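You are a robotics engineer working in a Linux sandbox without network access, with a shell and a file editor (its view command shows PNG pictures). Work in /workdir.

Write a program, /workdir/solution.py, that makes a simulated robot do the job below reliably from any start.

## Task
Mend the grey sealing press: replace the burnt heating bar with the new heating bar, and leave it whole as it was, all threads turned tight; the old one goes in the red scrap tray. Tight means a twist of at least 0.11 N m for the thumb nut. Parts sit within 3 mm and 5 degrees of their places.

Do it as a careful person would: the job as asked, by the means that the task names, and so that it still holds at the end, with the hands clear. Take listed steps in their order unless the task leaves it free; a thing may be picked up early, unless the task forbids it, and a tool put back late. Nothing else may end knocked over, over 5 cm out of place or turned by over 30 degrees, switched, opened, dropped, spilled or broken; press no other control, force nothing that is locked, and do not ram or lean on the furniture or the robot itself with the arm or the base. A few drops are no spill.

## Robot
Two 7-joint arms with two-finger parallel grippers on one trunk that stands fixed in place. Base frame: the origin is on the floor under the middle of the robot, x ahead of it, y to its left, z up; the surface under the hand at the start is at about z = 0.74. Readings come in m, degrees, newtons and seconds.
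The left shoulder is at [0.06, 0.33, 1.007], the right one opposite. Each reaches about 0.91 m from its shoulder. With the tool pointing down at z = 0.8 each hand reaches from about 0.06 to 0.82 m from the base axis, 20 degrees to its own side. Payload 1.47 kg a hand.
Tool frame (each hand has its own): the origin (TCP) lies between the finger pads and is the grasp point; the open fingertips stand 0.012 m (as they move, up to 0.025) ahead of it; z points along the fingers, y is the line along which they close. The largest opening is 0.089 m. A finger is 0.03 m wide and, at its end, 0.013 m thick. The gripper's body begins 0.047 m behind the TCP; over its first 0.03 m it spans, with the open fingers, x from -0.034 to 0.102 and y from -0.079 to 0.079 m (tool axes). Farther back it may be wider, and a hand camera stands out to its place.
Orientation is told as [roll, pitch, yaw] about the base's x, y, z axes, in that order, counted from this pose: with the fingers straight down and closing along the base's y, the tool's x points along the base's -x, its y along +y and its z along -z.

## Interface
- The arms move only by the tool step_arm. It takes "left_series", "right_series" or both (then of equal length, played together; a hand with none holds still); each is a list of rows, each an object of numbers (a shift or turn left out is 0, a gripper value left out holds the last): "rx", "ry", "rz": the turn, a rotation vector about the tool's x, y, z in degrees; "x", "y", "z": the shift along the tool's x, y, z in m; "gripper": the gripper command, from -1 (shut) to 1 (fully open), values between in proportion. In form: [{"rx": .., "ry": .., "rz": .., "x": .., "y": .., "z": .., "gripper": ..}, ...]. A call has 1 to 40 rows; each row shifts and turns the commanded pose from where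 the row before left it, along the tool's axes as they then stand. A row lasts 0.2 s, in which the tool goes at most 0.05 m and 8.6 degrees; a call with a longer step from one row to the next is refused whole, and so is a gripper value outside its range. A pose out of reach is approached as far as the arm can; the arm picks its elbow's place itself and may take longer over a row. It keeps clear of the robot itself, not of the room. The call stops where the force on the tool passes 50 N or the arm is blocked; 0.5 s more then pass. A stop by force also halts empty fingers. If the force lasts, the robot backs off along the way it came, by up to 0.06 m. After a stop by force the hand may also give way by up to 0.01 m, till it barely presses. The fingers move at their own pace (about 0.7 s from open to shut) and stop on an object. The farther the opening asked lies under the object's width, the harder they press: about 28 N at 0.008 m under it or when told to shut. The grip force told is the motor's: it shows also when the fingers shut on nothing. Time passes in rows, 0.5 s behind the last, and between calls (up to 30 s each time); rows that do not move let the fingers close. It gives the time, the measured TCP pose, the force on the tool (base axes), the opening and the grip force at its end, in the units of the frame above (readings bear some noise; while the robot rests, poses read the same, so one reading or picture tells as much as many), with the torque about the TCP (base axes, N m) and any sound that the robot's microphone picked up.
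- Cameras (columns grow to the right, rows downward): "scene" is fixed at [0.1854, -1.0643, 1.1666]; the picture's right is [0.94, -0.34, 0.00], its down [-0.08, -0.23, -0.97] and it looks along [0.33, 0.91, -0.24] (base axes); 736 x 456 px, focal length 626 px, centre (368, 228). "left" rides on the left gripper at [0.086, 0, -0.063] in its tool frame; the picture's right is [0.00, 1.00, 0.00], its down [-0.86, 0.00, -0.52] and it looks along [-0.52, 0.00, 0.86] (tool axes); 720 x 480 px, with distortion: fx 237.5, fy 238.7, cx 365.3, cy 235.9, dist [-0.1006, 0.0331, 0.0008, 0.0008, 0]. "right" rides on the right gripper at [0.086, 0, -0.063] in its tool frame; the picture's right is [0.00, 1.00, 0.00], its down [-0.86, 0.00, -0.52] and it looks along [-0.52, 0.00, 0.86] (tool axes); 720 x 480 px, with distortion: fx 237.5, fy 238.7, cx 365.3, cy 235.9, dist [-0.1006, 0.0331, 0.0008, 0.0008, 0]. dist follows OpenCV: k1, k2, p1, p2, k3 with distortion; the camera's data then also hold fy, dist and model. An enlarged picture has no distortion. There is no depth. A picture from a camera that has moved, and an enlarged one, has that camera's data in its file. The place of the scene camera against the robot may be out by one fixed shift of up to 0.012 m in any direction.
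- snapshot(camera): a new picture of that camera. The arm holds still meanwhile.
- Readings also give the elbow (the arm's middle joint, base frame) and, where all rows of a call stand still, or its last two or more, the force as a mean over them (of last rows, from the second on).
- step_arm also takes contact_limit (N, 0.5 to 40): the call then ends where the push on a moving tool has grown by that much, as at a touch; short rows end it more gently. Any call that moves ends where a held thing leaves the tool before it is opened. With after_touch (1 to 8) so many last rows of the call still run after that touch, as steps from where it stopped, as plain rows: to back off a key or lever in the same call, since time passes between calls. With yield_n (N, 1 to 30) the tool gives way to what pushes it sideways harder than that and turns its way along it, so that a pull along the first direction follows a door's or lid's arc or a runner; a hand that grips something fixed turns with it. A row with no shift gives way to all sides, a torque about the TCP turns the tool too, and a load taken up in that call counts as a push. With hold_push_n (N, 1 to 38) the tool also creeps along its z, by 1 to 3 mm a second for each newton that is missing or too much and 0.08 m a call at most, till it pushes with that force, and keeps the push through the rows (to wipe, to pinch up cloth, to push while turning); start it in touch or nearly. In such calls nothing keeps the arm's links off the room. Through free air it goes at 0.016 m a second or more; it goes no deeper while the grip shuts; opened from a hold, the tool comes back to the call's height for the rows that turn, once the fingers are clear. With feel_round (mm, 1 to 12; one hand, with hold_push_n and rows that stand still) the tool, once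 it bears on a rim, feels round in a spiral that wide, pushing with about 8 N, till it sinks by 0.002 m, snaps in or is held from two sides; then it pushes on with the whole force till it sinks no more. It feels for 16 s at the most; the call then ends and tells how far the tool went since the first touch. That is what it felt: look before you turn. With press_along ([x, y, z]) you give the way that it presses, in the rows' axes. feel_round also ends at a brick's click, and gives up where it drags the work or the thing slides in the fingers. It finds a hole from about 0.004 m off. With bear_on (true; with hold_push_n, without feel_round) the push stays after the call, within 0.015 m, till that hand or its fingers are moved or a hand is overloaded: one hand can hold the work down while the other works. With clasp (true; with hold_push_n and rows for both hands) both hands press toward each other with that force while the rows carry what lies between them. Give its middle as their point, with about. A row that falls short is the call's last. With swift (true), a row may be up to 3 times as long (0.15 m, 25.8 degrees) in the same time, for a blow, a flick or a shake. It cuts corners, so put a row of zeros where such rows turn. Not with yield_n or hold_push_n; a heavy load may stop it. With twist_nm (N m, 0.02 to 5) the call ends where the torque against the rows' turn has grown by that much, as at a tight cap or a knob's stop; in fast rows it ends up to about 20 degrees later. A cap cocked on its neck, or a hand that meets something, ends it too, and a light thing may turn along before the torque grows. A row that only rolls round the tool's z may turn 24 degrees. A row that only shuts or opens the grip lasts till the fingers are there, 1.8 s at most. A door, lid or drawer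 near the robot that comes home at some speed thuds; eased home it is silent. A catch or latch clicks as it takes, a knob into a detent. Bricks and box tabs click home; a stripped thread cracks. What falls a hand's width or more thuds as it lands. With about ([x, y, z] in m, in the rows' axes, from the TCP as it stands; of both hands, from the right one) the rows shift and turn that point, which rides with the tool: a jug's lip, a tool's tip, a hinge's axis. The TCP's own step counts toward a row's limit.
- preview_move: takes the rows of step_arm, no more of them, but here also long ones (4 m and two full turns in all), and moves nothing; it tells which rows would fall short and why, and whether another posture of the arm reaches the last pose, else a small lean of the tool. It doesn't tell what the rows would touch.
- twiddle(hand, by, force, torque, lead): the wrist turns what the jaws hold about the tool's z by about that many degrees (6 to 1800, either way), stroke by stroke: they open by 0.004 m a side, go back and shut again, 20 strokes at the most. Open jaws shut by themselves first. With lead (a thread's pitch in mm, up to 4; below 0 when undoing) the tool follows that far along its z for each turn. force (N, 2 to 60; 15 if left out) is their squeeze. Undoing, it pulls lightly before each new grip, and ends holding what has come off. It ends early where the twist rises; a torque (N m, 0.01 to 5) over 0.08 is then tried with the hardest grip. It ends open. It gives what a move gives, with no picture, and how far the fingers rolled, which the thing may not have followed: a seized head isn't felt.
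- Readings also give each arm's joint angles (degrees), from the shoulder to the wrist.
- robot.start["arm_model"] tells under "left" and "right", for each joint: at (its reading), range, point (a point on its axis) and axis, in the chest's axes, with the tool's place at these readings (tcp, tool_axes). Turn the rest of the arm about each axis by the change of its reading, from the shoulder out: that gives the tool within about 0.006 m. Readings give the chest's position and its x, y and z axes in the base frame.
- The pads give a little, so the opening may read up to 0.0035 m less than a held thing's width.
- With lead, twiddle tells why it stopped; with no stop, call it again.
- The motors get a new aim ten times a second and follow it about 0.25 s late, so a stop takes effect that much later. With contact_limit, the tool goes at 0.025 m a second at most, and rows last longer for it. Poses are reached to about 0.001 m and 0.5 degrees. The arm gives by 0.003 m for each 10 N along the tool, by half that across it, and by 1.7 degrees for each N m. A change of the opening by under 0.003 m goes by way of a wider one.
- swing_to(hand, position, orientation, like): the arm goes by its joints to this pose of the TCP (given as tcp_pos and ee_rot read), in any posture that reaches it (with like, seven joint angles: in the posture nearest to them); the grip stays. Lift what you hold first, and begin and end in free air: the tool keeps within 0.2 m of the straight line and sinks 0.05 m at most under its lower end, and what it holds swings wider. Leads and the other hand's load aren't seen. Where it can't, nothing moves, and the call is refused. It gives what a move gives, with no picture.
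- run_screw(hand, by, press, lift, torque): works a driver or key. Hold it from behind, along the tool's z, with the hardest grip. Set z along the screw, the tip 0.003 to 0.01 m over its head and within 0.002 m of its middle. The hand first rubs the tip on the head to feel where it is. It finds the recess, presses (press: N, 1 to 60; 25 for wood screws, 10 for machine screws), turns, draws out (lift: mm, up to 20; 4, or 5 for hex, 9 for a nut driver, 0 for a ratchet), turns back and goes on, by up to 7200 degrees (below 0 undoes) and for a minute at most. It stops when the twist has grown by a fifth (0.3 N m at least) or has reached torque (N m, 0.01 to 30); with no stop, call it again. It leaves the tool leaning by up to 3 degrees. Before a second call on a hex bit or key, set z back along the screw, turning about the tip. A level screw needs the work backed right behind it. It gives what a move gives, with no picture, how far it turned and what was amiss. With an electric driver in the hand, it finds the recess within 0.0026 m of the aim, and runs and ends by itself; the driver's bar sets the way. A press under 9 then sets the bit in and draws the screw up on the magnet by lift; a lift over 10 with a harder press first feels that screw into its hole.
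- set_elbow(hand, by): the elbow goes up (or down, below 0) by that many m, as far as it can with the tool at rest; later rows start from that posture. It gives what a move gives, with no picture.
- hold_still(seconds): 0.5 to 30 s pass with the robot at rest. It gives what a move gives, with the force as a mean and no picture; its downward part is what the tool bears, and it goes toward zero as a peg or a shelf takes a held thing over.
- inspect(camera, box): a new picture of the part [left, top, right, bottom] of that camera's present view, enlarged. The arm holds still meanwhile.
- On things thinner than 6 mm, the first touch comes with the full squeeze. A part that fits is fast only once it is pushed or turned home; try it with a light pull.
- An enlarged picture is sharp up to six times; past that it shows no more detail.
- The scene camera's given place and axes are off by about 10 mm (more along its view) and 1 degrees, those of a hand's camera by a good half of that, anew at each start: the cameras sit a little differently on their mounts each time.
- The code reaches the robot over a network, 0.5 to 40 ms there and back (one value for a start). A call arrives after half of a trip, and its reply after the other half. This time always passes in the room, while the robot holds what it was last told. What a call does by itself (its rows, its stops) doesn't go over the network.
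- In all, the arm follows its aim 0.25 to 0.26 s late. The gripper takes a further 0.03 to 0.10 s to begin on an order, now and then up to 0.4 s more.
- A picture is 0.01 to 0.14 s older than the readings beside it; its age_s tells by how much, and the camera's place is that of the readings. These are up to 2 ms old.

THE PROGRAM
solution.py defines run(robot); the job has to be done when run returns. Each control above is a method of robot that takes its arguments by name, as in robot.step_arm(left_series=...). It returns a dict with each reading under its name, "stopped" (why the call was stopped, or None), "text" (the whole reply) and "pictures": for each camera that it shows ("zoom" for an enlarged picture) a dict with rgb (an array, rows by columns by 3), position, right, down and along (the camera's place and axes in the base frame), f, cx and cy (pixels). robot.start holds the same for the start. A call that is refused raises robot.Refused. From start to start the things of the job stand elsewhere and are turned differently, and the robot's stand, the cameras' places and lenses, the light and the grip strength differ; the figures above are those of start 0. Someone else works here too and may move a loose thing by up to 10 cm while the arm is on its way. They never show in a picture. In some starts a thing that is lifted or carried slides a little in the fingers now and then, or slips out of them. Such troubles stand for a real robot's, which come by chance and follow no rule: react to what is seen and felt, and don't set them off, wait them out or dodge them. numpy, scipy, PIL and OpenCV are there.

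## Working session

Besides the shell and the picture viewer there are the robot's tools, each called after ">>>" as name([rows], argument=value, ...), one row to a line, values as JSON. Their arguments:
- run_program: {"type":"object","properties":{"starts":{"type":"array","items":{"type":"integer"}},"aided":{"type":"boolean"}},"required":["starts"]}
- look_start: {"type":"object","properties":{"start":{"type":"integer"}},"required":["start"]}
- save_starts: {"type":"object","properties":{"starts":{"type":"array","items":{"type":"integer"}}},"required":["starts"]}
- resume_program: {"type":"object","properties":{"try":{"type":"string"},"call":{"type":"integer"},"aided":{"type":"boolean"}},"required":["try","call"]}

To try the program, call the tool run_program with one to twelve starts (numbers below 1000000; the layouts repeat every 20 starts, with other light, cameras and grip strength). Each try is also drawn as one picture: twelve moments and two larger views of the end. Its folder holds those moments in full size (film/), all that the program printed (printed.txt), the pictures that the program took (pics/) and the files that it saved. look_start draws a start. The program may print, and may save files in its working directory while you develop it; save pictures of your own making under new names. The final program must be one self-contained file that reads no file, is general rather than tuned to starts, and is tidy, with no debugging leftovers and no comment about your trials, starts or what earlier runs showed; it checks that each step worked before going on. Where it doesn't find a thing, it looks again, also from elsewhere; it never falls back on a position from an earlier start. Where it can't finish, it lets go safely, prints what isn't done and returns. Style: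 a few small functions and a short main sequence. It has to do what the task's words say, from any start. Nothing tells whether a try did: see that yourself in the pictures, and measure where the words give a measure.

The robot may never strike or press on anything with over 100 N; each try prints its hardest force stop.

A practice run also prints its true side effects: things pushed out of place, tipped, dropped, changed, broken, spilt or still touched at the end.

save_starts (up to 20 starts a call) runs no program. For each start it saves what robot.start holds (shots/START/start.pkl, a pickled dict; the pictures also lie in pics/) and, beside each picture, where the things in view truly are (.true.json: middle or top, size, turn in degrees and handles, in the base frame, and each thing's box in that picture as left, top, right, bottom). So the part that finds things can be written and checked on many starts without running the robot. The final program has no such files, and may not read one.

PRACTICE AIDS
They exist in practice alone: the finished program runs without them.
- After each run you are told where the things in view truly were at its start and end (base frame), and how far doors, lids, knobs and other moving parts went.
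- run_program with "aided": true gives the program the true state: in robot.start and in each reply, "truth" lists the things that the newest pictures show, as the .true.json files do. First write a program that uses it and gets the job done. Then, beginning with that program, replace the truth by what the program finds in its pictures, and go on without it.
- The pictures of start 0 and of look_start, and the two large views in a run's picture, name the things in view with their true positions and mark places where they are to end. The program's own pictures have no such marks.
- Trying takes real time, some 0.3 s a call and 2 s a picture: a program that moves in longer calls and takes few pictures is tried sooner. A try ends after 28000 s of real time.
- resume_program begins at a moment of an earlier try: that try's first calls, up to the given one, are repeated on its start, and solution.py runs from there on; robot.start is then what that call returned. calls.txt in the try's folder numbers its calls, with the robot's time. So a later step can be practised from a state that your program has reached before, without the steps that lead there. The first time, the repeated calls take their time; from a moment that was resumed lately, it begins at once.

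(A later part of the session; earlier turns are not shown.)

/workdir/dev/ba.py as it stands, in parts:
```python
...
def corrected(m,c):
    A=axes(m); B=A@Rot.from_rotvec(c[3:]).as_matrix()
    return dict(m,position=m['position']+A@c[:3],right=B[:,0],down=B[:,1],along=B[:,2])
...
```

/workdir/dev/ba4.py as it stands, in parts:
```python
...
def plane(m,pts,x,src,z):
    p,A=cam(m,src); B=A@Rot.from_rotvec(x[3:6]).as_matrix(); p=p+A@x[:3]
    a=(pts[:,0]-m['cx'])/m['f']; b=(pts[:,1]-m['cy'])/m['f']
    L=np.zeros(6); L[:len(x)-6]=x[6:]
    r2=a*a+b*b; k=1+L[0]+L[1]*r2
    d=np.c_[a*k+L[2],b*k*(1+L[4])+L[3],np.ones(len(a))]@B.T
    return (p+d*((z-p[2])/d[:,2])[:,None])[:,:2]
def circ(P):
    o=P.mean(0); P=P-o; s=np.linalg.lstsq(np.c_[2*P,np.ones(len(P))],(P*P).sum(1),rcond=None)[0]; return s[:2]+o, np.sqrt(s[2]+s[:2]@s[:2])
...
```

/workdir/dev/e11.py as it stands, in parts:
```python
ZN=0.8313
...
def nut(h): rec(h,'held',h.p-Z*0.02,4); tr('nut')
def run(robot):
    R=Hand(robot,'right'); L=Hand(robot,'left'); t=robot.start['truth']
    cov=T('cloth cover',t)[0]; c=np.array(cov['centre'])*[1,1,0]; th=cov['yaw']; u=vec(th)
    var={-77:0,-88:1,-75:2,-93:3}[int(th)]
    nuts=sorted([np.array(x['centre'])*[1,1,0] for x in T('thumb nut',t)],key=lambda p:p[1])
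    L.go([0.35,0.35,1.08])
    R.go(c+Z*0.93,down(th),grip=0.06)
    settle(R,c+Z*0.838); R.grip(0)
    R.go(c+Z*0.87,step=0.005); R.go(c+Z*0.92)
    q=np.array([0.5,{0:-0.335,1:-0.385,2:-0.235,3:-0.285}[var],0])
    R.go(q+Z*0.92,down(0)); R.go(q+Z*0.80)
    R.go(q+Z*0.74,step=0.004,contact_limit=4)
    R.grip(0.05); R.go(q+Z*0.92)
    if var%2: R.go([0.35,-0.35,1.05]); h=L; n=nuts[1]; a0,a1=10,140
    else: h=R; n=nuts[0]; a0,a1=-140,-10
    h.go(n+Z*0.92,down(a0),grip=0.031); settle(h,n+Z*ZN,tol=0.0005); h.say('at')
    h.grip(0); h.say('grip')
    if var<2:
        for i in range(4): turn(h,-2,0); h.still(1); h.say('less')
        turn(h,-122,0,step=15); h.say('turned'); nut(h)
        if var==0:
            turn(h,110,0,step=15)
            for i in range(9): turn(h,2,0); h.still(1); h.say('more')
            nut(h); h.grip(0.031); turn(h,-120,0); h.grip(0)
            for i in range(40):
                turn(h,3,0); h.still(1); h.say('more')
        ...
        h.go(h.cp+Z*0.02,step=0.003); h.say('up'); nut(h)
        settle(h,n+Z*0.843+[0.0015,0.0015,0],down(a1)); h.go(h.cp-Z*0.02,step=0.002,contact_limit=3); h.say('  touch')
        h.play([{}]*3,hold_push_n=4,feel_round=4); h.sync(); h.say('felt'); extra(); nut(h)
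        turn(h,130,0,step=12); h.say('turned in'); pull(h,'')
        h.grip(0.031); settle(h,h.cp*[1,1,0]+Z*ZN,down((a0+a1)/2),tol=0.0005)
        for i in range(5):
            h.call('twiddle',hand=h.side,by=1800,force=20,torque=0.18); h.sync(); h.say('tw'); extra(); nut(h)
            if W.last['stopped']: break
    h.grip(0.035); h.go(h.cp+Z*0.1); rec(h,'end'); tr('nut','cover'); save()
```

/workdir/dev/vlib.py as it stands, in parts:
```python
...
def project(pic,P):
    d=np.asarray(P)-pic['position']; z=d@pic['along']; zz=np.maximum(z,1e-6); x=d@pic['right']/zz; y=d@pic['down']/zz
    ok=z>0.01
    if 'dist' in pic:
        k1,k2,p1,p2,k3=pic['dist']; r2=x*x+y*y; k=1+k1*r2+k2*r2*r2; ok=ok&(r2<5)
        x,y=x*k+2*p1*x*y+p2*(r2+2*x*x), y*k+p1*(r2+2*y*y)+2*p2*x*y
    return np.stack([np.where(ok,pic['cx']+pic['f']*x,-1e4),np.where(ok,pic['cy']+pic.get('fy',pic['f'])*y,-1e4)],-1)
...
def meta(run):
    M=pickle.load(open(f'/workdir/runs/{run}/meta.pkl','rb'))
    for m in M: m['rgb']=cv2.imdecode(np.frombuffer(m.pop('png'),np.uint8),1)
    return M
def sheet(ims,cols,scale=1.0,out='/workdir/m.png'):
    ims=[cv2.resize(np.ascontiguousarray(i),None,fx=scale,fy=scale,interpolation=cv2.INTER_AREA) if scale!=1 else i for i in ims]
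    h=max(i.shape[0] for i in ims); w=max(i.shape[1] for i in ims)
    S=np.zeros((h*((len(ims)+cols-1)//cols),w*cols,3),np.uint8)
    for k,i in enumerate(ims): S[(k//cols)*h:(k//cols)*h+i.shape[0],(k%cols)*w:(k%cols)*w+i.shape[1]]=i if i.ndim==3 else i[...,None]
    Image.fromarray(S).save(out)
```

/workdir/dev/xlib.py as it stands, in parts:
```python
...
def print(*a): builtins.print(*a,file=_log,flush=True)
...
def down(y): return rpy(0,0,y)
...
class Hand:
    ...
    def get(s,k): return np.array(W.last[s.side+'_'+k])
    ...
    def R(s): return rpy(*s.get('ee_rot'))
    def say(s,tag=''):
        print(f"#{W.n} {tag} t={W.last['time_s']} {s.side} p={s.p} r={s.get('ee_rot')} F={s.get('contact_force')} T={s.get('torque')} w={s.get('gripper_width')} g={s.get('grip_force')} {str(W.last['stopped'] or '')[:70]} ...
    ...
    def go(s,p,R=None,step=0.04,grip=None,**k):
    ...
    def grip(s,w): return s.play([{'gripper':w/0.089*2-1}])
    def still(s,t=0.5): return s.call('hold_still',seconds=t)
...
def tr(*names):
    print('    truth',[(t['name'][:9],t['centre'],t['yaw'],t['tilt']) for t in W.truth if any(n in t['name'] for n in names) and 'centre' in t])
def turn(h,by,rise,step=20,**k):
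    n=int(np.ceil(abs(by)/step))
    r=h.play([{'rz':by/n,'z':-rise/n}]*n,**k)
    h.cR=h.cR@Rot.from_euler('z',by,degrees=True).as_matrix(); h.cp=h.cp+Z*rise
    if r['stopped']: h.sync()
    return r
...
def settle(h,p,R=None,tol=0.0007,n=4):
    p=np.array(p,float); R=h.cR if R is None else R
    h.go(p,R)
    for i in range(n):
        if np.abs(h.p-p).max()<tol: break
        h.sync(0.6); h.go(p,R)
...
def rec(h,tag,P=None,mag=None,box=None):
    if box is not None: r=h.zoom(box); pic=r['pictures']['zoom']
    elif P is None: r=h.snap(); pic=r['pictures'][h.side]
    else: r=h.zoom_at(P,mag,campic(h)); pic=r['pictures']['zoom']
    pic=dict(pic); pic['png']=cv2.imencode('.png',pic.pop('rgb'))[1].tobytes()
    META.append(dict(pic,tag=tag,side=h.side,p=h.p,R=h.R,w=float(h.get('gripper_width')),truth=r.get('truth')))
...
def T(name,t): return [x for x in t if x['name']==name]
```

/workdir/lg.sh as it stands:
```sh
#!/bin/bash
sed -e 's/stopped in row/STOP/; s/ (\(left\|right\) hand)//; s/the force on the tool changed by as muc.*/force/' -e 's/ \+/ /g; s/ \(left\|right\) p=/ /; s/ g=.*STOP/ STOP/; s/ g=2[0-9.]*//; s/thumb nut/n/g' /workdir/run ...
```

View /workdir/runs/013_start1/film.png

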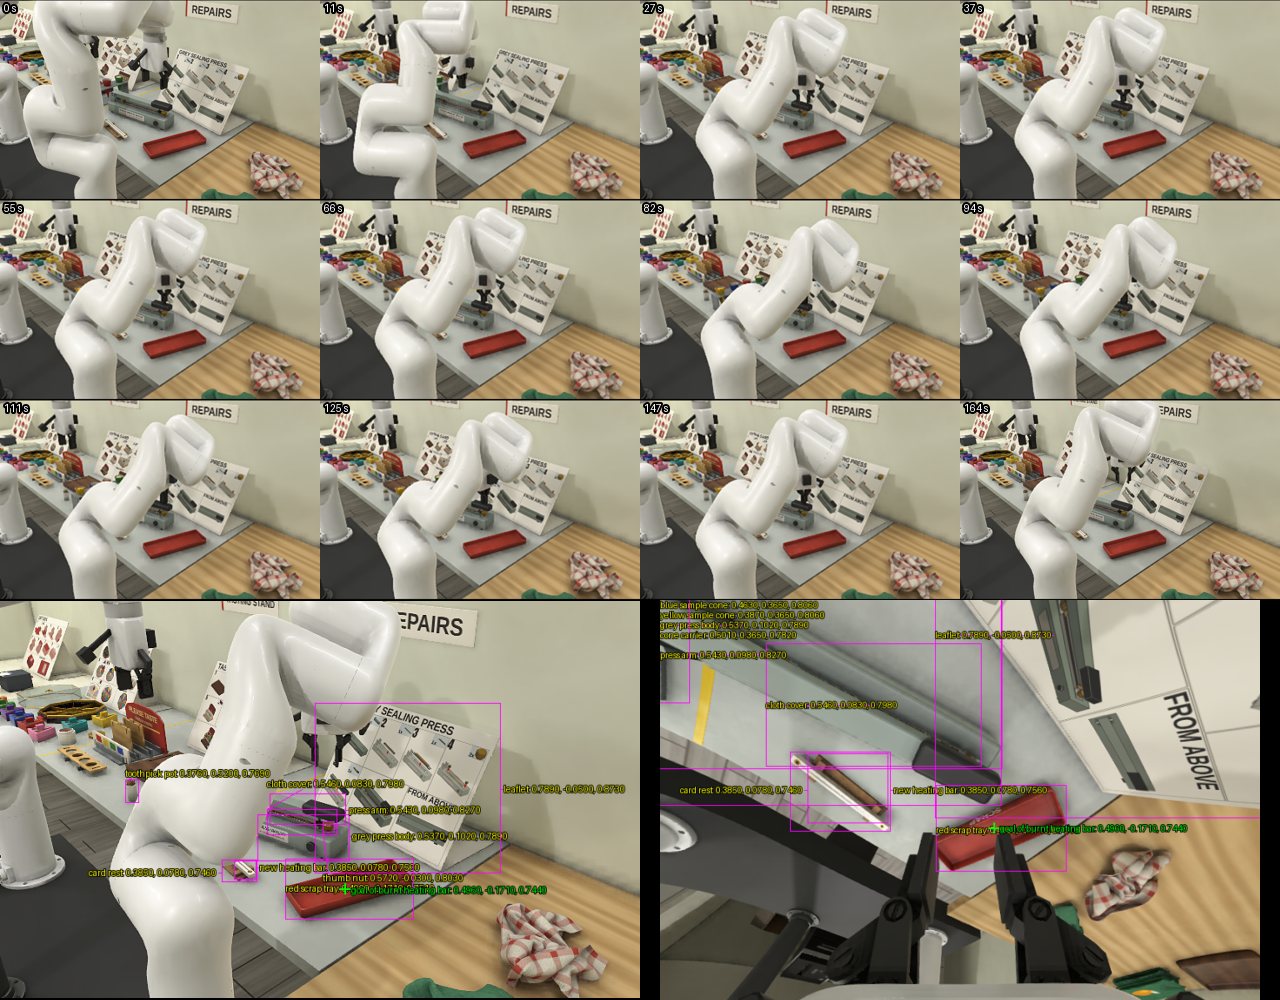

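```bash
cd /workdir; head -14 runs/013_start1/calls.txt; cd dev; python3 - <<'EOF'
s=open('e11.py').read()
s=s.replace("""    R.go(c+Z*0.93,down(th),grip=0.06)
    settle(R,c+Z*0.838); R.grip(0)
    R.go(c+Z*0.87,step=0.005); R.go(c+Z*0.92)
""","""    for k in range(3):
        R.go(c+Z*0.93,down(th),grip=0.06)
        settle(R,c+Z*0.838); R.grip(0); R.say('arm')
        R.go(c+Z*0.87,step=0.005); R.say('lift'); 
        if R.get('gripper_width')>0.02: R.go(c+Z*0.92); R.say('lift')
        rec(R,'armheld'); tr('arm')
        if R.get('gripper_width')>0.02: break
""").replace("R.go(q+Z*0.92,down(0)); R.go(q+Z*0.80)","R.go(q+Z*0.92,down(0)); R.say('carried')\n    if R.get('gripper_width')<0.02: return\n    R.go(q+Z*0.80)")
i=s.index("    if var<2:"); j=s.index("    h.grip(0.035); h.go(h.cp+Z*0.1)")
s=s[:i]+"""    turn(h,-130,0,step=15); h.say('turned'); nut(h)
    if var==0:
        turn(h,110,0,step=15)
        for i in range(5): turn(h,4,0); h.still(1); h.say('more')
        for k in range(2):
            nut(h); h.grip(0.031); settle(h,n+Z*ZN,down(a1),tol=0.0005); h.grip(0)
            for i in range(24):
                turn(h,5,0); h.still(1); h.say('more')
                if i%6==5: nut(h)
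    else:
        step={1:2,2:6,3:12}[var]
        turn(h,70,0,step=15)
        for lim in (0.1,0.12,0.15,0.2,0.25,0.3,0.35):
            h.grip(0.031); settle(h,n+Z*ZN,down(a1),tol=0.0005); h.grip(0)
            turn(h,min(130,40*step),0,step=step,twist_nm=lim); h.say('twist %g'%lim); nut(h)
"""+s[j:]
open('e12.py','w').write(s)
EOF
cat xlib.py e12.py > ../solution.py
```

```text
1 1.2 s step_arm
2 3.7 s step_arm
3 4.8 s step_arm
4 5.6 s step_arm
5 7.2 s step_arm
6 9.1 s step_arm
7 11.0 s step_arm
8 14.7 s step_arm
9 16.0 s step_arm
10 18.8 s step_arm
11 19.9 s step_arm
12 21.3 s step_arm
13 25.6 s step_arm
14 26.7 s step_arm
```

>>> run_program(starts=[1,3,5,6], aided=true)

```text
start 1: the program ran to its end; ended at 174 s after 153 calls; force stops 0; side effects: none; picture: runs/014_start1/film.png
truly, at the start (base frame, m): grey press body middle [0.537, 0.101, 0.789], turned -77.0 degrees; new heating bar middle [0.385, 0.078, 0.756], turned -96.0 degrees; cloth cover middle [0.546, 0.083, 0.798], turned -77.0 degrees; press arm middle [0.542, 0.097, 0.827], turned -77.0 degrees; thumb nut middle [0.52, 0.196, 0.803], turned -77.0 degrees; thumb nut middle [0.572, -0.03, 0.803], turned -77.0 degrees; scrap tray top [0.496, -0.171, 0.744], turned 162.0 degrees; yellow sample cone middle [0.387, 0.365, 0.806], turned -90.0 degrees; blue sample cone middle [0.463, 0.365, 0.806], turned -90.0 degrees; red scrap tray middle [0.496, -0.171, 0.751], turned 162.0 degrees; red sample cone middle [0.539, 0.365, 0.806], turned -90.0 degrees; cone carrier middle [0.501, 0.365, 0.782], turned -90.0 degrees; card rest middle [0.385, 0.078, 0.746], turned -96.0 degrees; green sample cone middle [0.615, 0.365, 0.806], turned -90.0 degrees; leaflet middle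 [0.789, -0.05, 0.873], turned -93.0 degrees; toothpick pot middle [0.376, 0.52, 0.769], turned -90.0 degrees
truly, at the end (base frame, m): grey press body middle [0.537, 0.101, 0.789], turned -77.0 degrees; new heating bar middle [0.385, 0.078, 0.756], turned -96.0 degrees; cloth cover middle [0.546, 0.083, 0.798], turned -77.0 degrees; press arm middle [0.485, -0.336, 0.762], turned 0.0 degrees; thumb nut middle [0.52, 0.196, 0.803], turned -77.0 degrees; thumb nut middle [0.572, -0.03, 0.803], turned -116.0 degrees; scrap tray top [0.496, -0.171, 0.744], turned 162.0 degrees; leaflet middle [0.789, -0.05, 0.873], turned -93.0 degrees; red scrap tray middle [0.496, -0.171, 0.751], turned 162.0 degrees; yellow sample cone middle [0.387, 0.365, 0.806], turned -90.0 degrees; blue sample cone middle [0.463, 0.365, 0.806], turned -90.0 degrees; card rest middle [0.385, 0.078, 0.746], turned -96.0 degrees; red sample cone middle [0.539, 0.365, 0.806], turned -90.0 degrees; cone carrier middle [0.501, 0.365, 0.782], turned -90.0 degrees; toothpick pot middle [0.376, 0.52, 0.769], turned -90.0 degrees; green sample cone middle [0.615, 0.365, 0.806], turned -90.0 degrees

start 3: the program ran to its end; ended at 93 s after 66 calls; force stops 0; side effects: none; picture: runs/014_start3/film.png
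truly, at the start (base frame, m): grey press body middle [0.615, -0.041, 0.789], turned -88.0 degrees; new heating bar middle [0.474, 0.069, 0.756], turned -62.0 degrees; cloth cover middle [0.619, -0.061, 0.798], turned -88.0 degrees; press arm middle [0.619, -0.046, 0.827], turned -88.0 degrees; thumb nut middle [0.616, 0.055, 0.803], turned -88.0 degrees; thumb nut middle [0.623, -0.177, 0.803], turned -88.0 degrees; scrap tray top [0.442, -0.162, 0.744], turned -59.0 degrees; yellow sample cone middle [0.387, 0.315, 0.806], turned -90.0 degrees; blue sample cone middle [0.463, 0.315, 0.806], turned -90.0 degrees; card rest middle [0.474, 0.069, 0.746], turned -62.0 degrees; red scrap tray middle [0.442, -0.162, 0.751], turned -59.0 degrees; red sample cone middle [0.539, 0.315, 0.806], turned -90.0 degrees; cone carrier middle [0.501, 0.315, 0.782], turned -90.0 degrees; green sample cone middle [0.615, 0.315, 0.806], turned -90.0 degrees
truly, at the end (base frame, m): grey press body middle [0.615, -0.041, 0.789], turned -88.0 degrees; new heating bar middle [0.474, 0.069, 0.756], turned -62.0 degrees; cloth cover middle [0.619, -0.061, 0.798], turned -88.0 degrees; press arm middle [0.484, -0.385, 0.762], turned 0.0 degrees; thumb nut middle [0.616, 0.055, 0.803], turned -123.0 degrees; thumb nut middle [0.623, -0.177, 0.803], turned -88.0 degrees; scrap tray top [0.442, -0.162, 0.744], turned -59.0 degrees; leaflet middle [0.785, -0.02, 0.873], turned -88.0 degrees; card rest middle [0.474, 0.069, 0.746], turned -62.0 degrees; green sample cone middle [0.615, 0.315, 0.806], turned -90.0 degrees; red sample cone middle [0.539, 0.315, 0.806], turned -90.0 degrees; blue sample cone middle [0.463, 0.315, 0.806], turned -90.0 degrees; cone carrier middle [0.501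, 0.315, 0.782], turned -90.0 degrees; red scrap tray middle [0.442, -0.162, 0.751], turned -59.0 degrees; yellow sample cone middle [0.387, 0.315, 0.806], turned -90.0 degrees; green t-shirt middle [0.356, -0.585, 0.762]

start 5: the program ran to its end; ended at 85 s after 68 calls; force stops 0; side effects: none; picture: runs/014_start5/film.png
truly, at the start (base frame, m): grey press body middle [0.61, 0.109, 0.789], turned -75.0 degrees; new heating bar middle [0.449, 0.296, 0.756], turned -111.0 degrees; cloth cover middle [0.619, 0.091, 0.798], turned -75.0 degrees; press arm middle [0.616, 0.106, 0.827], turned -75.0 degrees; thumb nut middle [0.589, 0.203, 0.803], turned -75.0 degrees; thumb nut middle [0.65, -0.021, 0.803], turned -75.0 degrees; scrap tray top [0.436, -0.018, 0.744], turned -101.0 degrees; red scrap tray middle [0.436, -0.018, 0.751], turned -101.0 degrees; yellow sample cone middle [0.437, 0.465, 0.806], turned -90.0 degrees; blue sample cone middle [0.513, 0.465, 0.806], turned -90.0 degrees; card rest middle [0.449, 0.296, 0.746], turned -111.0 degrees; red sample cone middle [0.589, 0.465, 0.806], turned -90.0 degrees; cone carrier middle [0.551, 0.465, 0.782], turned -90.0 degrees; green sample cone middle [0.665, 0.465, 0.806], turned -90.0 degrees; green t-shirt middle [0.406, -0.435, 0.762]
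truly, at the end (base frame, m): grey press body middle [0.61, 0.109, 0.789], turned -75.0 degrees; new heating bar middle [0.449, 0.296, 0.756], turned -111.0 degrees; cloth cover middle [0.62, 0.091, 0.798], turned -75.0 degrees; press arm middle [0.486, -0.236, 0.762], turned 0.0 degrees; thumb nut middle [0.589, 0.203, 0.803], turned -75.0 degrees; thumb nut middle [0.65, -0.021, 0.803], turned -110.0 degrees; scrap tray top [0.436, -0.018, 0.744], turned -101.0 degrees; leaflet middle [0.818, 0.111, 0.873], turned -92.0 degrees; red scrap tray middle [0.436, -0.018, 0.751], turned -101.0 degrees; yellow sample cone middle [0.437, 0.465, 0.806], turned -90.0 degrees; blue sample cone middle [0.513, 0.465, 0.806], turned -90.0 degrees; card rest middle [0.449, 0.296, 0.746], turned -111.0 degrees; red sample cone middle [0.589, 0.465, 0.806], turned -90.0 degrees; cone carrier middle [0.551, 0.465, 0.782], turned -90.0 degrees; toothpick pot middle [0.426, 0.62, 0.769], turned -90.0 degrees; red checked tea towel middle [0.643, -0.417, 0.759]

start 6: the program ran to its end; ended at 84 s after 77 calls; force stops 0; side effects: none; picture: runs/014_start6/film.png
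truly, at the start (base frame, m): grey press body middle [0.608, 0.064, 0.789], turned -93.0 degrees; new heating bar middle [0.493, 0.186, 0.756], turned -89.0 degrees; cloth cover middle [0.611, 0.044, 0.798], turned -93.0 degrees; press arm middle [0.612, 0.059, 0.827], turned -93.0 degrees; thumb nut middle [0.616, 0.16, 0.803], turned -93.0 degrees; thumb nut middle [0.606, -0.072, 0.803], turned -93.0 degrees; scrap tray top [0.486, -0.091, 0.744], turned -88.0 degrees; yellow sample cone middle [0.487, 0.415, 0.806], turned -90.0 degrees; red scrap tray middle [0.486, -0.091, 0.751], turned -88.0 degrees; card rest middle [0.493, 0.186, 0.746], turned -89.0 degrees; blue sample cone middle [0.563, 0.415, 0.806], turned -90.0 degrees; red sample cone middle [0.639, 0.415, 0.806], turned -90.0 degrees; cone carrier middle [0.601, 0.415, 0.782], turned -90.0 degrees; green sample cone middle [0.715, 0.415, 0.806], turned -90.0 degrees; green t-shirt middle [0.456, -0.485, 0.762]
truly, at the end (base frame, m): grey press body middle [0.607, 0.064, 0.789], turned -92.0 degrees; new heating bar middle [0.493, 0.186, 0.756], turned -89.0 degrees; cloth cover middle [0.611, 0.044, 0.798], turned -92.0 degrees; press arm middle [0.484, -0.284, 0.762], turned 0.0 degrees; thumb nut middle [0.615, 0.16, 0.803], turned -128.0 degrees; thumb nut middle [0.606, -0.072, 0.803], turned -92.0 degrees; scrap tray top [0.486, -0.091, 0.744], turned -88.0 degrees; card rest middle [0.493, 0.186, 0.746], turned -89.0 degrees; red sample cone middle [0.639, 0.415, 0.806], turned -90.0 degrees; blue sample cone middle [0.563, 0.415, 0.806], turned -90.0 degrees; green sample cone middle [0.715, 0.415, 0.806], turned -90.0 degrees; cone carrier middle [0.601, 0.415, 0.782], turned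 -90.0 degrees; yellow sample cone middle [0.487, 0.415, 0.806], turned -90.0 degrees; leaflet middle [0.874, -0.001, 0.873], turned -89.0 degrees; green t-shirt middle [0.456, -0.485, 0.762]; red scrap tray middle [0.486, -0.091, 0.751], turned -88.0 degrees
```

```bash
cd /workdir; ./lg.sh 014_start1 | head -14; python3 - <<'EOF'
import re
for s in (1,3,5,6):
    print('--',s); out=[]
    for l in open(f'/workdir/runs/014_start{s}/log.txt'):
        if 'more' in l or 'twist' in l:
            r=re.search(r'r=\[(.*?)\]',l).group(1).split(); T=re.search(r' T=\[(.*?)\]',l).group(1).split()
            out.append(f"{l.split()[2] if 'twist' in l else ''} {r[2]}:{T[2]}{'*' if 'stopped' in l else ''}")
        elif 'truth' in l: out.append('{'+','.join(re.findall(r"thumb nut', \[.*?\], (-?\d+)",l))+'}')
    print(' '.join(out))
EOF
./lg.sh 014_start6 | head -12
```

```text
#8 arm t=10.2 [0.546 0.0824 0.838 ] r=[ -0.1 0. -76.9] F=[ 0. 0. -1.2] T=[0.02 0. 0.05] w=0.0309 
#9 lift t=12.2 [0.5448 0.0821 0.8707] r=[ 0. 0. -76.9] F=[-0.2 0.4 -2.5] T=[-0.03 -0.01 0. ] w=0.0309 
#10 lift t=13.1 [0.5442 0.0817 0.9196] r=[ -0.1 0. -76.9] F=[-0.3 -0.4 -2.7] T=[0.01 0. 0. ] w=0.0309 
 truth [('press arm', [0.541, 0.097, 0.909], -77.0, 0)]
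#12 carried t=16.6 [ 0.4979 -0.3355 0.9196] r=[ 0.2 -0.2 0. ] F=[ 0.2 -0.6 -1.6] T=[0. 0.02 0.01] w=0.0309 
#21 at t=29.8 [ 0.5724 -0.0299 0.8315] r=[ 0. 0. -140.2] F=[ 0.2 -0.5 1. ] T=[ 0. -0.01 0.01] w=0.0313 g=0.0 
#22 grip t=30.8 [ 0.5723 -0.0297 0.8317] r=[ 0. 0. -140.2] F=[-1.2 0.6 -0.3] T=[0. 0.02 0. ] w=0.0227 
#23 turned t=33.1 [ 0.5707 -0.0303 0.832 ] r=[ 0.3 -0.4 -9.9] F=[1.1 1.3 2.1] T=[-0.07 -0.04 0.02] w=0.0227 
 truth [('n', [0.52, 0.196, 0.803], -77.0, 0), ('n', [0.572, -0.03, 0.803], 53.0, 0)]
#27 more t=37.5 [ 0.5719 -0.0298 0.8317] r=[ 0.1 0.5 -124. ] F=[3.2 2.5 2.2] T=[ 0.04 -0.08 0.02] w=0.0227 
#29 more t=39.7 [ 0.5719 -0.0298 0.8317] r=[ 0. 0.3 -127.8] F=[2.5 5.1 0.5] T=[ 0.05 -0.13 0. ] w=0.0227 
#31 more t=41.9 [ 0.5719 -0.0299 0.8317] r=[ 0. 0.4 -131.8] F=[3.3 4.2 0.5] T=[ 0.11 -0.1 0.01] w=0.0227 
#33 more t=44.2 [ 0.5719 -0.03 0.8317] r=[ 0. 0.7 -135.9] F=[2.9 2.5 0.6] T=[ 0.13 -0.07 0.01] w=0.0227 
#35 more t=46.4 [ 0.5719 -0.03 0.8317] r=[ 0. 0.5 -139.9] F=[2.7 4.7 0.2] T=[ 0.09 -0.08 0.05] w=0.0227 
-- 1
{} {-77,53}  -124.:0.02  -127.8:0.  -131.8:0.01  -135.9:0.01  -139.9:0.05 {-77,-76}  -15.:0.05  -19.7:0.05  -24.9:0.05  -29.5:0.09  -34.8:0.05  -39.6:0.06 {-77,-103}  -44.9:0.07  -49.6:0.09  -55.:0.  -59.5:0.03  -64.9:0.1  -69.7:0.1 {-77,-110}  -74.6:0.14  -79.7:0.07  -84.6:0.08  -89.8:0.03  -94.9:0.06  -99.5:0.13 {-77,-111}  -104.6:0.09  -109.7:0.1  -114.8:0.08  -119.7:0.03  -124.6:0.04  -129.6:0.13 {-77,-112} {-77,-112}  -14.6:0.14  -19.7:0.11  -24.7:0.04  -29.6:0.09  -35.:0.05  -39.8:0.09 {-77,-113}  -44.4:0.13  -49.6:0.08  -54.7:0.1  -59.9:0.09  -64.9:-0.02  -69.5:0.07 {-77,-114}  -74.7:0.15  -79.5:0.13  -84.5:0.11  -89.8:0.09  -94.8:0.02  -99.7:0.11 {-77,-115}  -104.8:0.17  -109.6:0.15  -114.6:0.05  -119.6:0.07  -124.6:0.04  -129.8:0.06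 {-77,-116} {-77,-116}
-- 3
{} {41,-88} 0.1 67.7:-0.04* {-98,-88} 0.12 135.1:-0.08* {-103,-88} 0.15 136.1:-0.09* {-107,-88} 0.2 134.8:-0.1* {-112,-88} 0.25 134.1:-0.03* {-118,-88} 0.3 132.3:-0.01* {-119,-88} 0.35 60.4:0.16 {-123,-88} {-123,-88}
-- 5
{} {-75,55} 0.1 -80.7:-0.06* {-75,-85} 0.12 -16.6:-0.04* {-75,-92} 0.15 -17.5:-0.09* {-75,-94} 0.2 -23.5:-0.14* {-75,-98} 0.25 -29.1:-0.14* {-75,-103} 0.3 -34.:0.06* {-75,-107} 0.35 -139.7:0.1 {-75,-110} {-75,-110}
-- 6
{} {37,-92} 0.1 64.4:-0.04* {-103,-92} 0.12 132.4:-0.06* {-117,-92} 0.15 137.:-0.11* {-118,-92} 0.2 133.4:-0.2* {-123,-92} 0.25 125.8:0.* {-127,-92} 0.3 92.8:-0.06* {-127,-92} 0.35 10.2:0.08 {-128,-92} {-128,-92}
#5 arm t=8.0 [0.6105 0.0441 0.8381] r=[ 0.2 0. -93.1] F=[-0.1 -0.5 0.6] T=[-0.05 -0.02 0.05] w=0.0313 
#6 lift t=9.9 [0.61 0.0433 0.8699] r=[ 0.1 0. -93.1] F=[ 0.4 -0.5 -1.8] T=[ 0. -0.01 0. ] w=0.0313 
#7 lift t=10.8 [0.6097 0.0431 0.9195] r=[ 0.1 0. -93.2] F=[-0.4 -0.3 -3.1] T=[0.08 0.03 0.02] w=0.0313 
 truth [('press arm', [0.61, 0.058, 0.908], -93.0, 0)]
#9 carried t=13.9 [ 0.4991 -0.2856 0.9188] r=[ 0.1 0.1 -0.2] F=[ 0.5 -0.6 -2.4] T=[ 0.02 -0.04 0. ] w=0.0308 
#18 at t=28.7 [0.6156 0.1597 0.8318] r=[ 0. 0.1 10.1] F=[ 0.4 -0.7 0.3] T=[-0.05 0.01 0.02] w=0.0306 g=0.1 
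#19 grip t=29.6 [0.6157 0.1597 0.831 ] r=[-0.1 0.1 10.1] F=[ 0.8 -0.4 0.1] T=[-0.02 -0.03 0.02] w=0.0225 
#20 turned t=31.9 [0.6159 0.1596 0.8313] r=[ -0.2 0.4 140. ] F=[ 3.7 -2.2 -0.5] T=[-0.07 -0.05 -0.03] w=0.0225 
 truth [('n', [0.615, 0.16, 0.803], 37.0, 0), ('n', [0.606, -0.072, 0.803], -92.0, 0)]
#27 twist 0.1 t=41.0 [0.6151 0.1601 0.8316] r=[ 0.1 -0.3 64.4] F=[ 0.4 0.6 -0.1] T=[ 0. -0.01 -0.04] w=0.0225 STOP 7: the torque grew by the amount asked; the 
 truth [('n', [0.615, 0.16, 0.803], -103.0, 0), ('n', [0.606, -0.072, 0.803], -92.0, 0)]
#36 twist 0.12 t=49.3 [0.6156 0.16 0.832 ] r=[ 0.1 0.4 132.4] F=[ 0.3 -0.6 0.6] T=[ 0.01 -0.02 -0.06] w=0.0232 STOP 2: the torque grew by the amount asked; the 
```

```bash
cd /workdir/dev; python3 -c "
from vlib import *
M=meta('011_start3'); N=meta('011_start12')
for i in (2,5,6,53): print({k:M[i][k] for k in ('tag','f','cx','cy','w')}, M[i].keys() if i==2 else '')
sheet([M[5]['rgb'],M[6]['rgb'],N[29]['rgb'],N[30]['rgb']],2,1.0)
import pickle
s=pickle.load(open('../shots/3/start.pkl','rb')); print([k for k in s]); print({k:v for k,v in s['pictures']['left'].items() if k!='rgb'})
"
```

```text
{'tag': 'eye-1', 'f': 1266.0, 'cx': -97.2, 'cy': 955.1, 'w': 0.0886} dict_keys(['position', 'right', 'down', 'along', 'f', 'cx', 'cy', 'age_s', 'tag', 'side', 'p', 'R', 'w', 'truth', 'rgb'])
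{'tag': 'fingL', 'f': 653.3, 'cx': 762.1, 'cy': -62.4, 'w': 0.0886} 
{'tag': 'fingR', 'f': 657.9, 'cx': -40.9, 'cy': -64.0, 'w': 0.0886} 
{'tag': 'hinge', 'f': 892.4, 'cx': 365.9, 'cy': 628.1, 'w': 0.0601} 
['stopped', 'text', 'time_s', 'left_tcp_pos', 'left_ee_rot', 'left_contact_force', 'left_torque', 'left_gripper_width', 'left_grip_force', 'left_joint angles', 'left_elbow', 'right_tcp_pos', 'right_ee_rot', 'right_contact_force', 'right_torque', 'right_gripper_width', 'right_grip_force', 'right_joint angles', 'right_elbow', 'chest position', 'chest axes', 'pictures', 'arm_model']
{'position': array([0.2948, 0.09  , 1.1518]), 'right': array([-0.0001,  1.    ,  0.0006]), 'down': array([ 0.8562, -0.0002,  0.5167]), 'along': array([ 0.5167,  0.0006, -0.8562]), 'f': 237.5, 'cx': 365.3, 'cy': 235.9, 'fy': 238.7, 'dist': array([-0.1006,  0.0331,  0.0008,  0.0008,  0.    ]), 'model': 'radial', 'age_s': 0.027}
```

View /workdir/m.png

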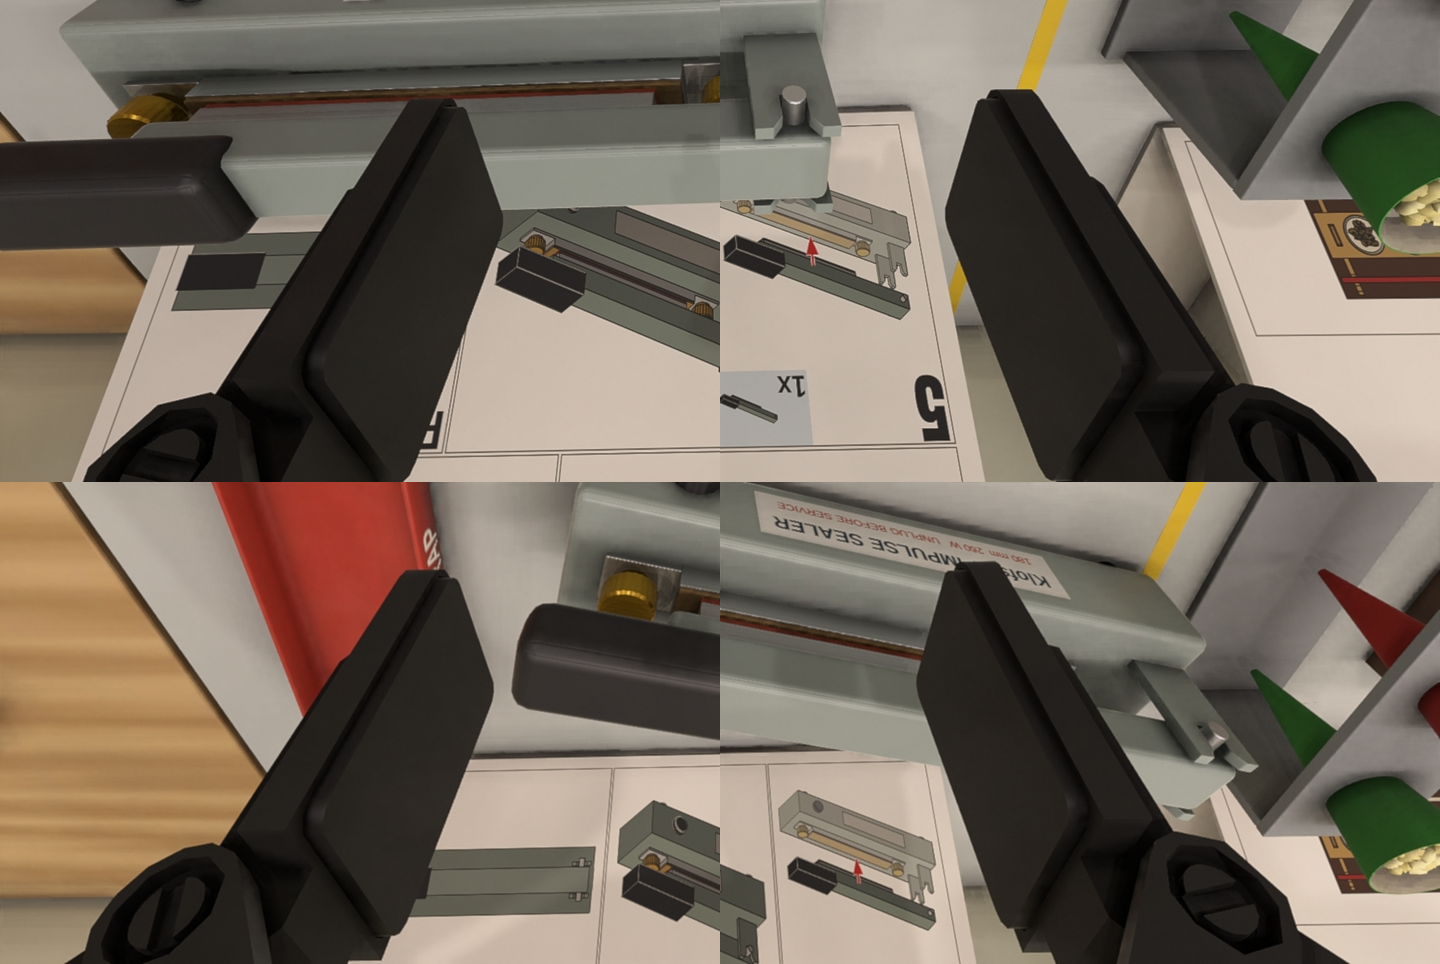

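```bash
cd /workdir/dev; cat > col.py <<'EOF'
from vlib import *
import collections
def vec(a): return np.array([np.cos(np.radians(a)),np.sin(np.radians(a)),0])
Z=np.array([0,0,1.])
S=collections.defaultdict(list)
import pickle
cal=pickle.load(open('cal.pkl','rb'))
from ba import corrected
def px(m,P):
    uv=project(m,P)-.5; u,v=int(round(uv[0])),int(round(uv[1]))
    if 2<u<717 and 2<v<420: return np.median(m['rgb'][v-1:v+2,u-1:u+2].reshape(-1,3),0)
for run in ['011_start1','011_start3','011_start20']:
    M=meta(run); T={t['name']:t for m in M[:2] for t in m['truth']}
    c=np.array(T['cloth cover']['centre'])*[1,1,0]; u=vec(T['cloth cover']['yaw']); v=np.cross(Z,u)
    b=np.array(T['new heating bar']['centre'])*[1,1,0]; bu=vec(T['new heating bar']['yaw'])
    tint={}
    for m in M[:2]:
        a=m['rgb'][:270].reshape(-1,3).astype(float); g=a[(a.max(1)<1.25*a.min(1))&(a.min(1)>90)]; tint[m['side']]=np.median(g,0); print(run,m['side'],tint[m['side']])
    for i,m in enumerate(M):
        m=corrected(m,cal[run,m['side']]); t=tint[m['side']]; pts={}
        if i<2 or i in(50,52): pts.update(handle=c+0.11*u+Z*0.849,beam=c-0.05*u+Z*0.845,beam2=c+0.04*u+Z*0.845,tray=np.array(T['red scrap tray']['centre']))
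        if i in (50,52,64,71): pts.update(body=c+0.03*v+Z*0.792,bodyf=c-0.03*v+Z*0.792)
        if i>=64: pts.update(nutL=c-0.116*u+Z*0.811,nutR=c+0.116*u+Z*0.811,cloth=c-0.09*u+Z*0.804,cloth2=c+0.09*u+Z*0.804)
        if m['tag'].startswith('eye') and i%3==0: e=int(m['tag'][3:]); pts.update(eye=b+e*0.082*bu+0.004*np.cross(Z,bu)+Z*0.761,white=b+e*0.07*bu+0.0045*np.cross(Z,bu)+Z*0.761)
        for k,P in pts.items():
            p=px(m,P)
            if p is not None: S[k.rstrip('2LRf')].append(p/t)
for k,a in S.items():
    a=np.array(a); r,g,b=a.T; q=lambda x:np.percentile(x,[3,15,50,85,97]).round(2)
    print(k,len(a),'g',q(g),'g/r',q(g/r),'b/g',q(b/g))
EOF
python3 col.py
```

```text
011_start1 right [167. 167. 157.]
011_start1 left [170. 171. 163.]Traceback (most recent call last):
  File "/workdir/dev/col.py", line 20, in <module>
    m=corrected(m,cal[run,m['side']]); t=tint[m['side']]; pts={}
  File "/workdir/dev/ba.py", line 8, in corrected
    A=axes(m); B=A@Rot.from_rotvec(c[3:]).as_matrix()
                   ~~~~~~~~~~~~~~~^^^^^^^
  File "scipy/spatial/transform/_rotation.pyx", line 1280, in scipy.spatial.transform._rotation.Rotation.from_rotvec
ValueError: Expected `rot_vec` to have shape (3,) or (N, 3), got (4,)
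```

```bash
cd /workdir/dev; cat > ba5.py <<'EOF'
from ba4 import *
C={}
for (run,side),(c,u,obs) in D.items():
    x0=np.r_[(c-0.082*u)[:2],(c+0.082*u)[:2],0.761,np.zeros(6)]
    def res0(x): return np.concatenate([(circ(plane(m,pts,x[5:],'mix',x[4]))[0]-(x[0:2] if e<0 else x[2:4]))*1000 for m,e,pts in obs]+[[(np.linalg.norm(x[0:2]-x[2:4])-0.164)*3000,(x[4]-0.761)*1000]])
    x=least_squares(res0,x0,loss='soft_l1',f_scale=0.2,x_scale=0.001).x
    print(run,side,len(obs),(x[5:8]*1000).round(1),np.degrees(x[8:11]).round(2),'len %.4f z %.4f rms %.3f'%(np.linalg.norm(x[0:2]-x[2:4]),x[4],res0(x).std()),(x[0:2]+x[2:4])/2,c[:2])
    C[run,side]=x[5:]
pickle.dump(C,open('cal6.pkl','wb'))
EOF
python3 ba5.py; sed -i 's/cal.pkl/cal6.pkl/' col.py; python3 col.py
```

```text
011_start1 left 18 [ 2.6 -0.8  1.4] [-0.28 -0.23  0.36] len 0.1640 z 0.7610 rms 0.130 [0.3845 0.0772] [0.385 0.078]
011_start1 right 18 [-0.6 -3.  -1.5] [ 0.4  -0.12  0.46] len 0.1640 z 0.7608 rms 0.125 [0.3845 0.0773] [0.385 0.078]
011_start3 left 18 [ 1.5 -1.5  3.2] [-0.31 -0.5   0.74] len 0.1640 z 0.7610 rms 0.099 [0.4736 0.0688] [0.474 0.069]
011_start3 right 17 [-3.1  6.9 -0.4] [ 0.47  0.21 -0.15] len 0.1640 z 0.7610 rms 0.098 [0.4735 0.0687] [0.474 0.069]
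011_start12 left 16 [ 4.4  1.4 -8.7] [-0.51 -0.48 -0.16] len 0.1640 z 0.7609 rms 0.107 [ 0.3995 -0.007 ] [ 0.399 -0.007]
011_start12 right 15 [ 3.6 -0.1 -0.8] [-0.15 -0.11  0.98] len 0.1640 z 0.7610 rms 0.105 [ 0.3995 -0.0071] [ 0.399 -0.007]
011_start20 left 15 [ 5.1  0.4 -2.6] [-0.61  0.19 -0.13] len 0.1640 z 0.7610 rms 0.064 [0.4844 0.0196] [0.484 0.02 ]
011_start20 right 15 [ 2.2 -2.6 -2.3] [ 0.48  0.31 -0.33] len 0.1640 z 0.7610 rms 0.079 [0.4844 0.0196] [0.484 0.02 ]
011_start1 right [167. 167. 157.]
011_start1 left [170. 171. 163.]
011_start3 right [184. 179. 170.]
011_start3 left [159. 153. 143.]
011_start20 right [178. 178. 162.]
011_start20 left [184. 186. 171.]
handle 12 g [0.28 0.3  0.32 0.35 0.36] g/r [0.95 0.96 0.97 0.98 0.98] b/g [0.99 1.   1.01 1.03 1.04]
beam 24 g [0.69 0.83 0.92 0.98 1.11] g/r [1.03 1.04 1.05 1.06 1.06] b/g [0.98 0.98 0.99 1.   1.01]
tray 12 g [0.27 0.37 0.4  0.44 0.47] g/r [0.37 0.38 0.41 0.47 0.75] b/g [0.86 0.86 0.91 0.94 0.97]
eye 36 g [0.62 0.71 1.08 1.36 1.43] g/r [0.75 0.77 0.87 0.98 1.  ] b/g [0.29 0.33 0.52 0.93 1.  ]
white 36 g [0.93 1.2  1.32 1.4  1.43] g/r [0.96 0.97 0.98 0.99 1.  ] b/g [0.97 0.98 1.   1.03 1.08]
body 24 g [0.62 0.7  0.78 0.94 1.1 ] g/r [1.02 1.03 1.04 1.04 1.05] b/g [0.98 0.99 1.   1.02 1.02]
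nut 29 g [0.45 0.62 0.69 1.15 1.44] g/r [0.74 0.75 0.77 0.92 1.02] b/g [0.27 0.29 0.35 0.59 0.94]
cloth 29 g [0.53 0.58 0.65 0.72 0.78] g/r [0.79 0.79 0.8  0.82 0.83] b/g [0.65 0.66 0.67 0.68 0.7 ]
```

```bash
cd /workdir/dev; cat > col2.py <<'EOF'
from vlib import *
ims=[]
for run in ['011_start1','011_start3','011_start20','011_start12']:
    M=meta(run); tint={}
    for m in M[:2]:
        a=m['rgb'][:270].reshape(-1,3).astype(float); g=a[(a.max(1)<1.25*a.min(1))&(a.min(1)>90)]; tint[m['side']]=np.median(g,0)
    row=[]
    for i in [2,3,7,8,13,14,17,18,66,70,72,73]:
        m=M[i]; r,g,b=np.moveaxis(m['rgb']/tint[m['side']],2,0)
        s=(g-b)/np.clip(g,0.3,0.8)
        k=cv2.GaussianBlur((s>0.45).astype(np.float32),(0,0),15); y,x=np.unravel_index(k.argmax(),k.shape); w=60 if i<50 else 90
        x=np.clip(x,w,720-w); y=np.clip(y,w,480-w)
        a=cv2.resize(m['rgb'][y-w:y+w,x-w:x+w],(130,130)); c=cv2.resize(np.clip(s[y-w:y+w,x-w:x+w]*300,0,255).astype(np.uint8),(130,130))
        ims.append(np.vstack([a,np.dstack([c]*3)]))
sheet(ims,12)
EOF
python3 col2.py
```

```text
(no output)
```

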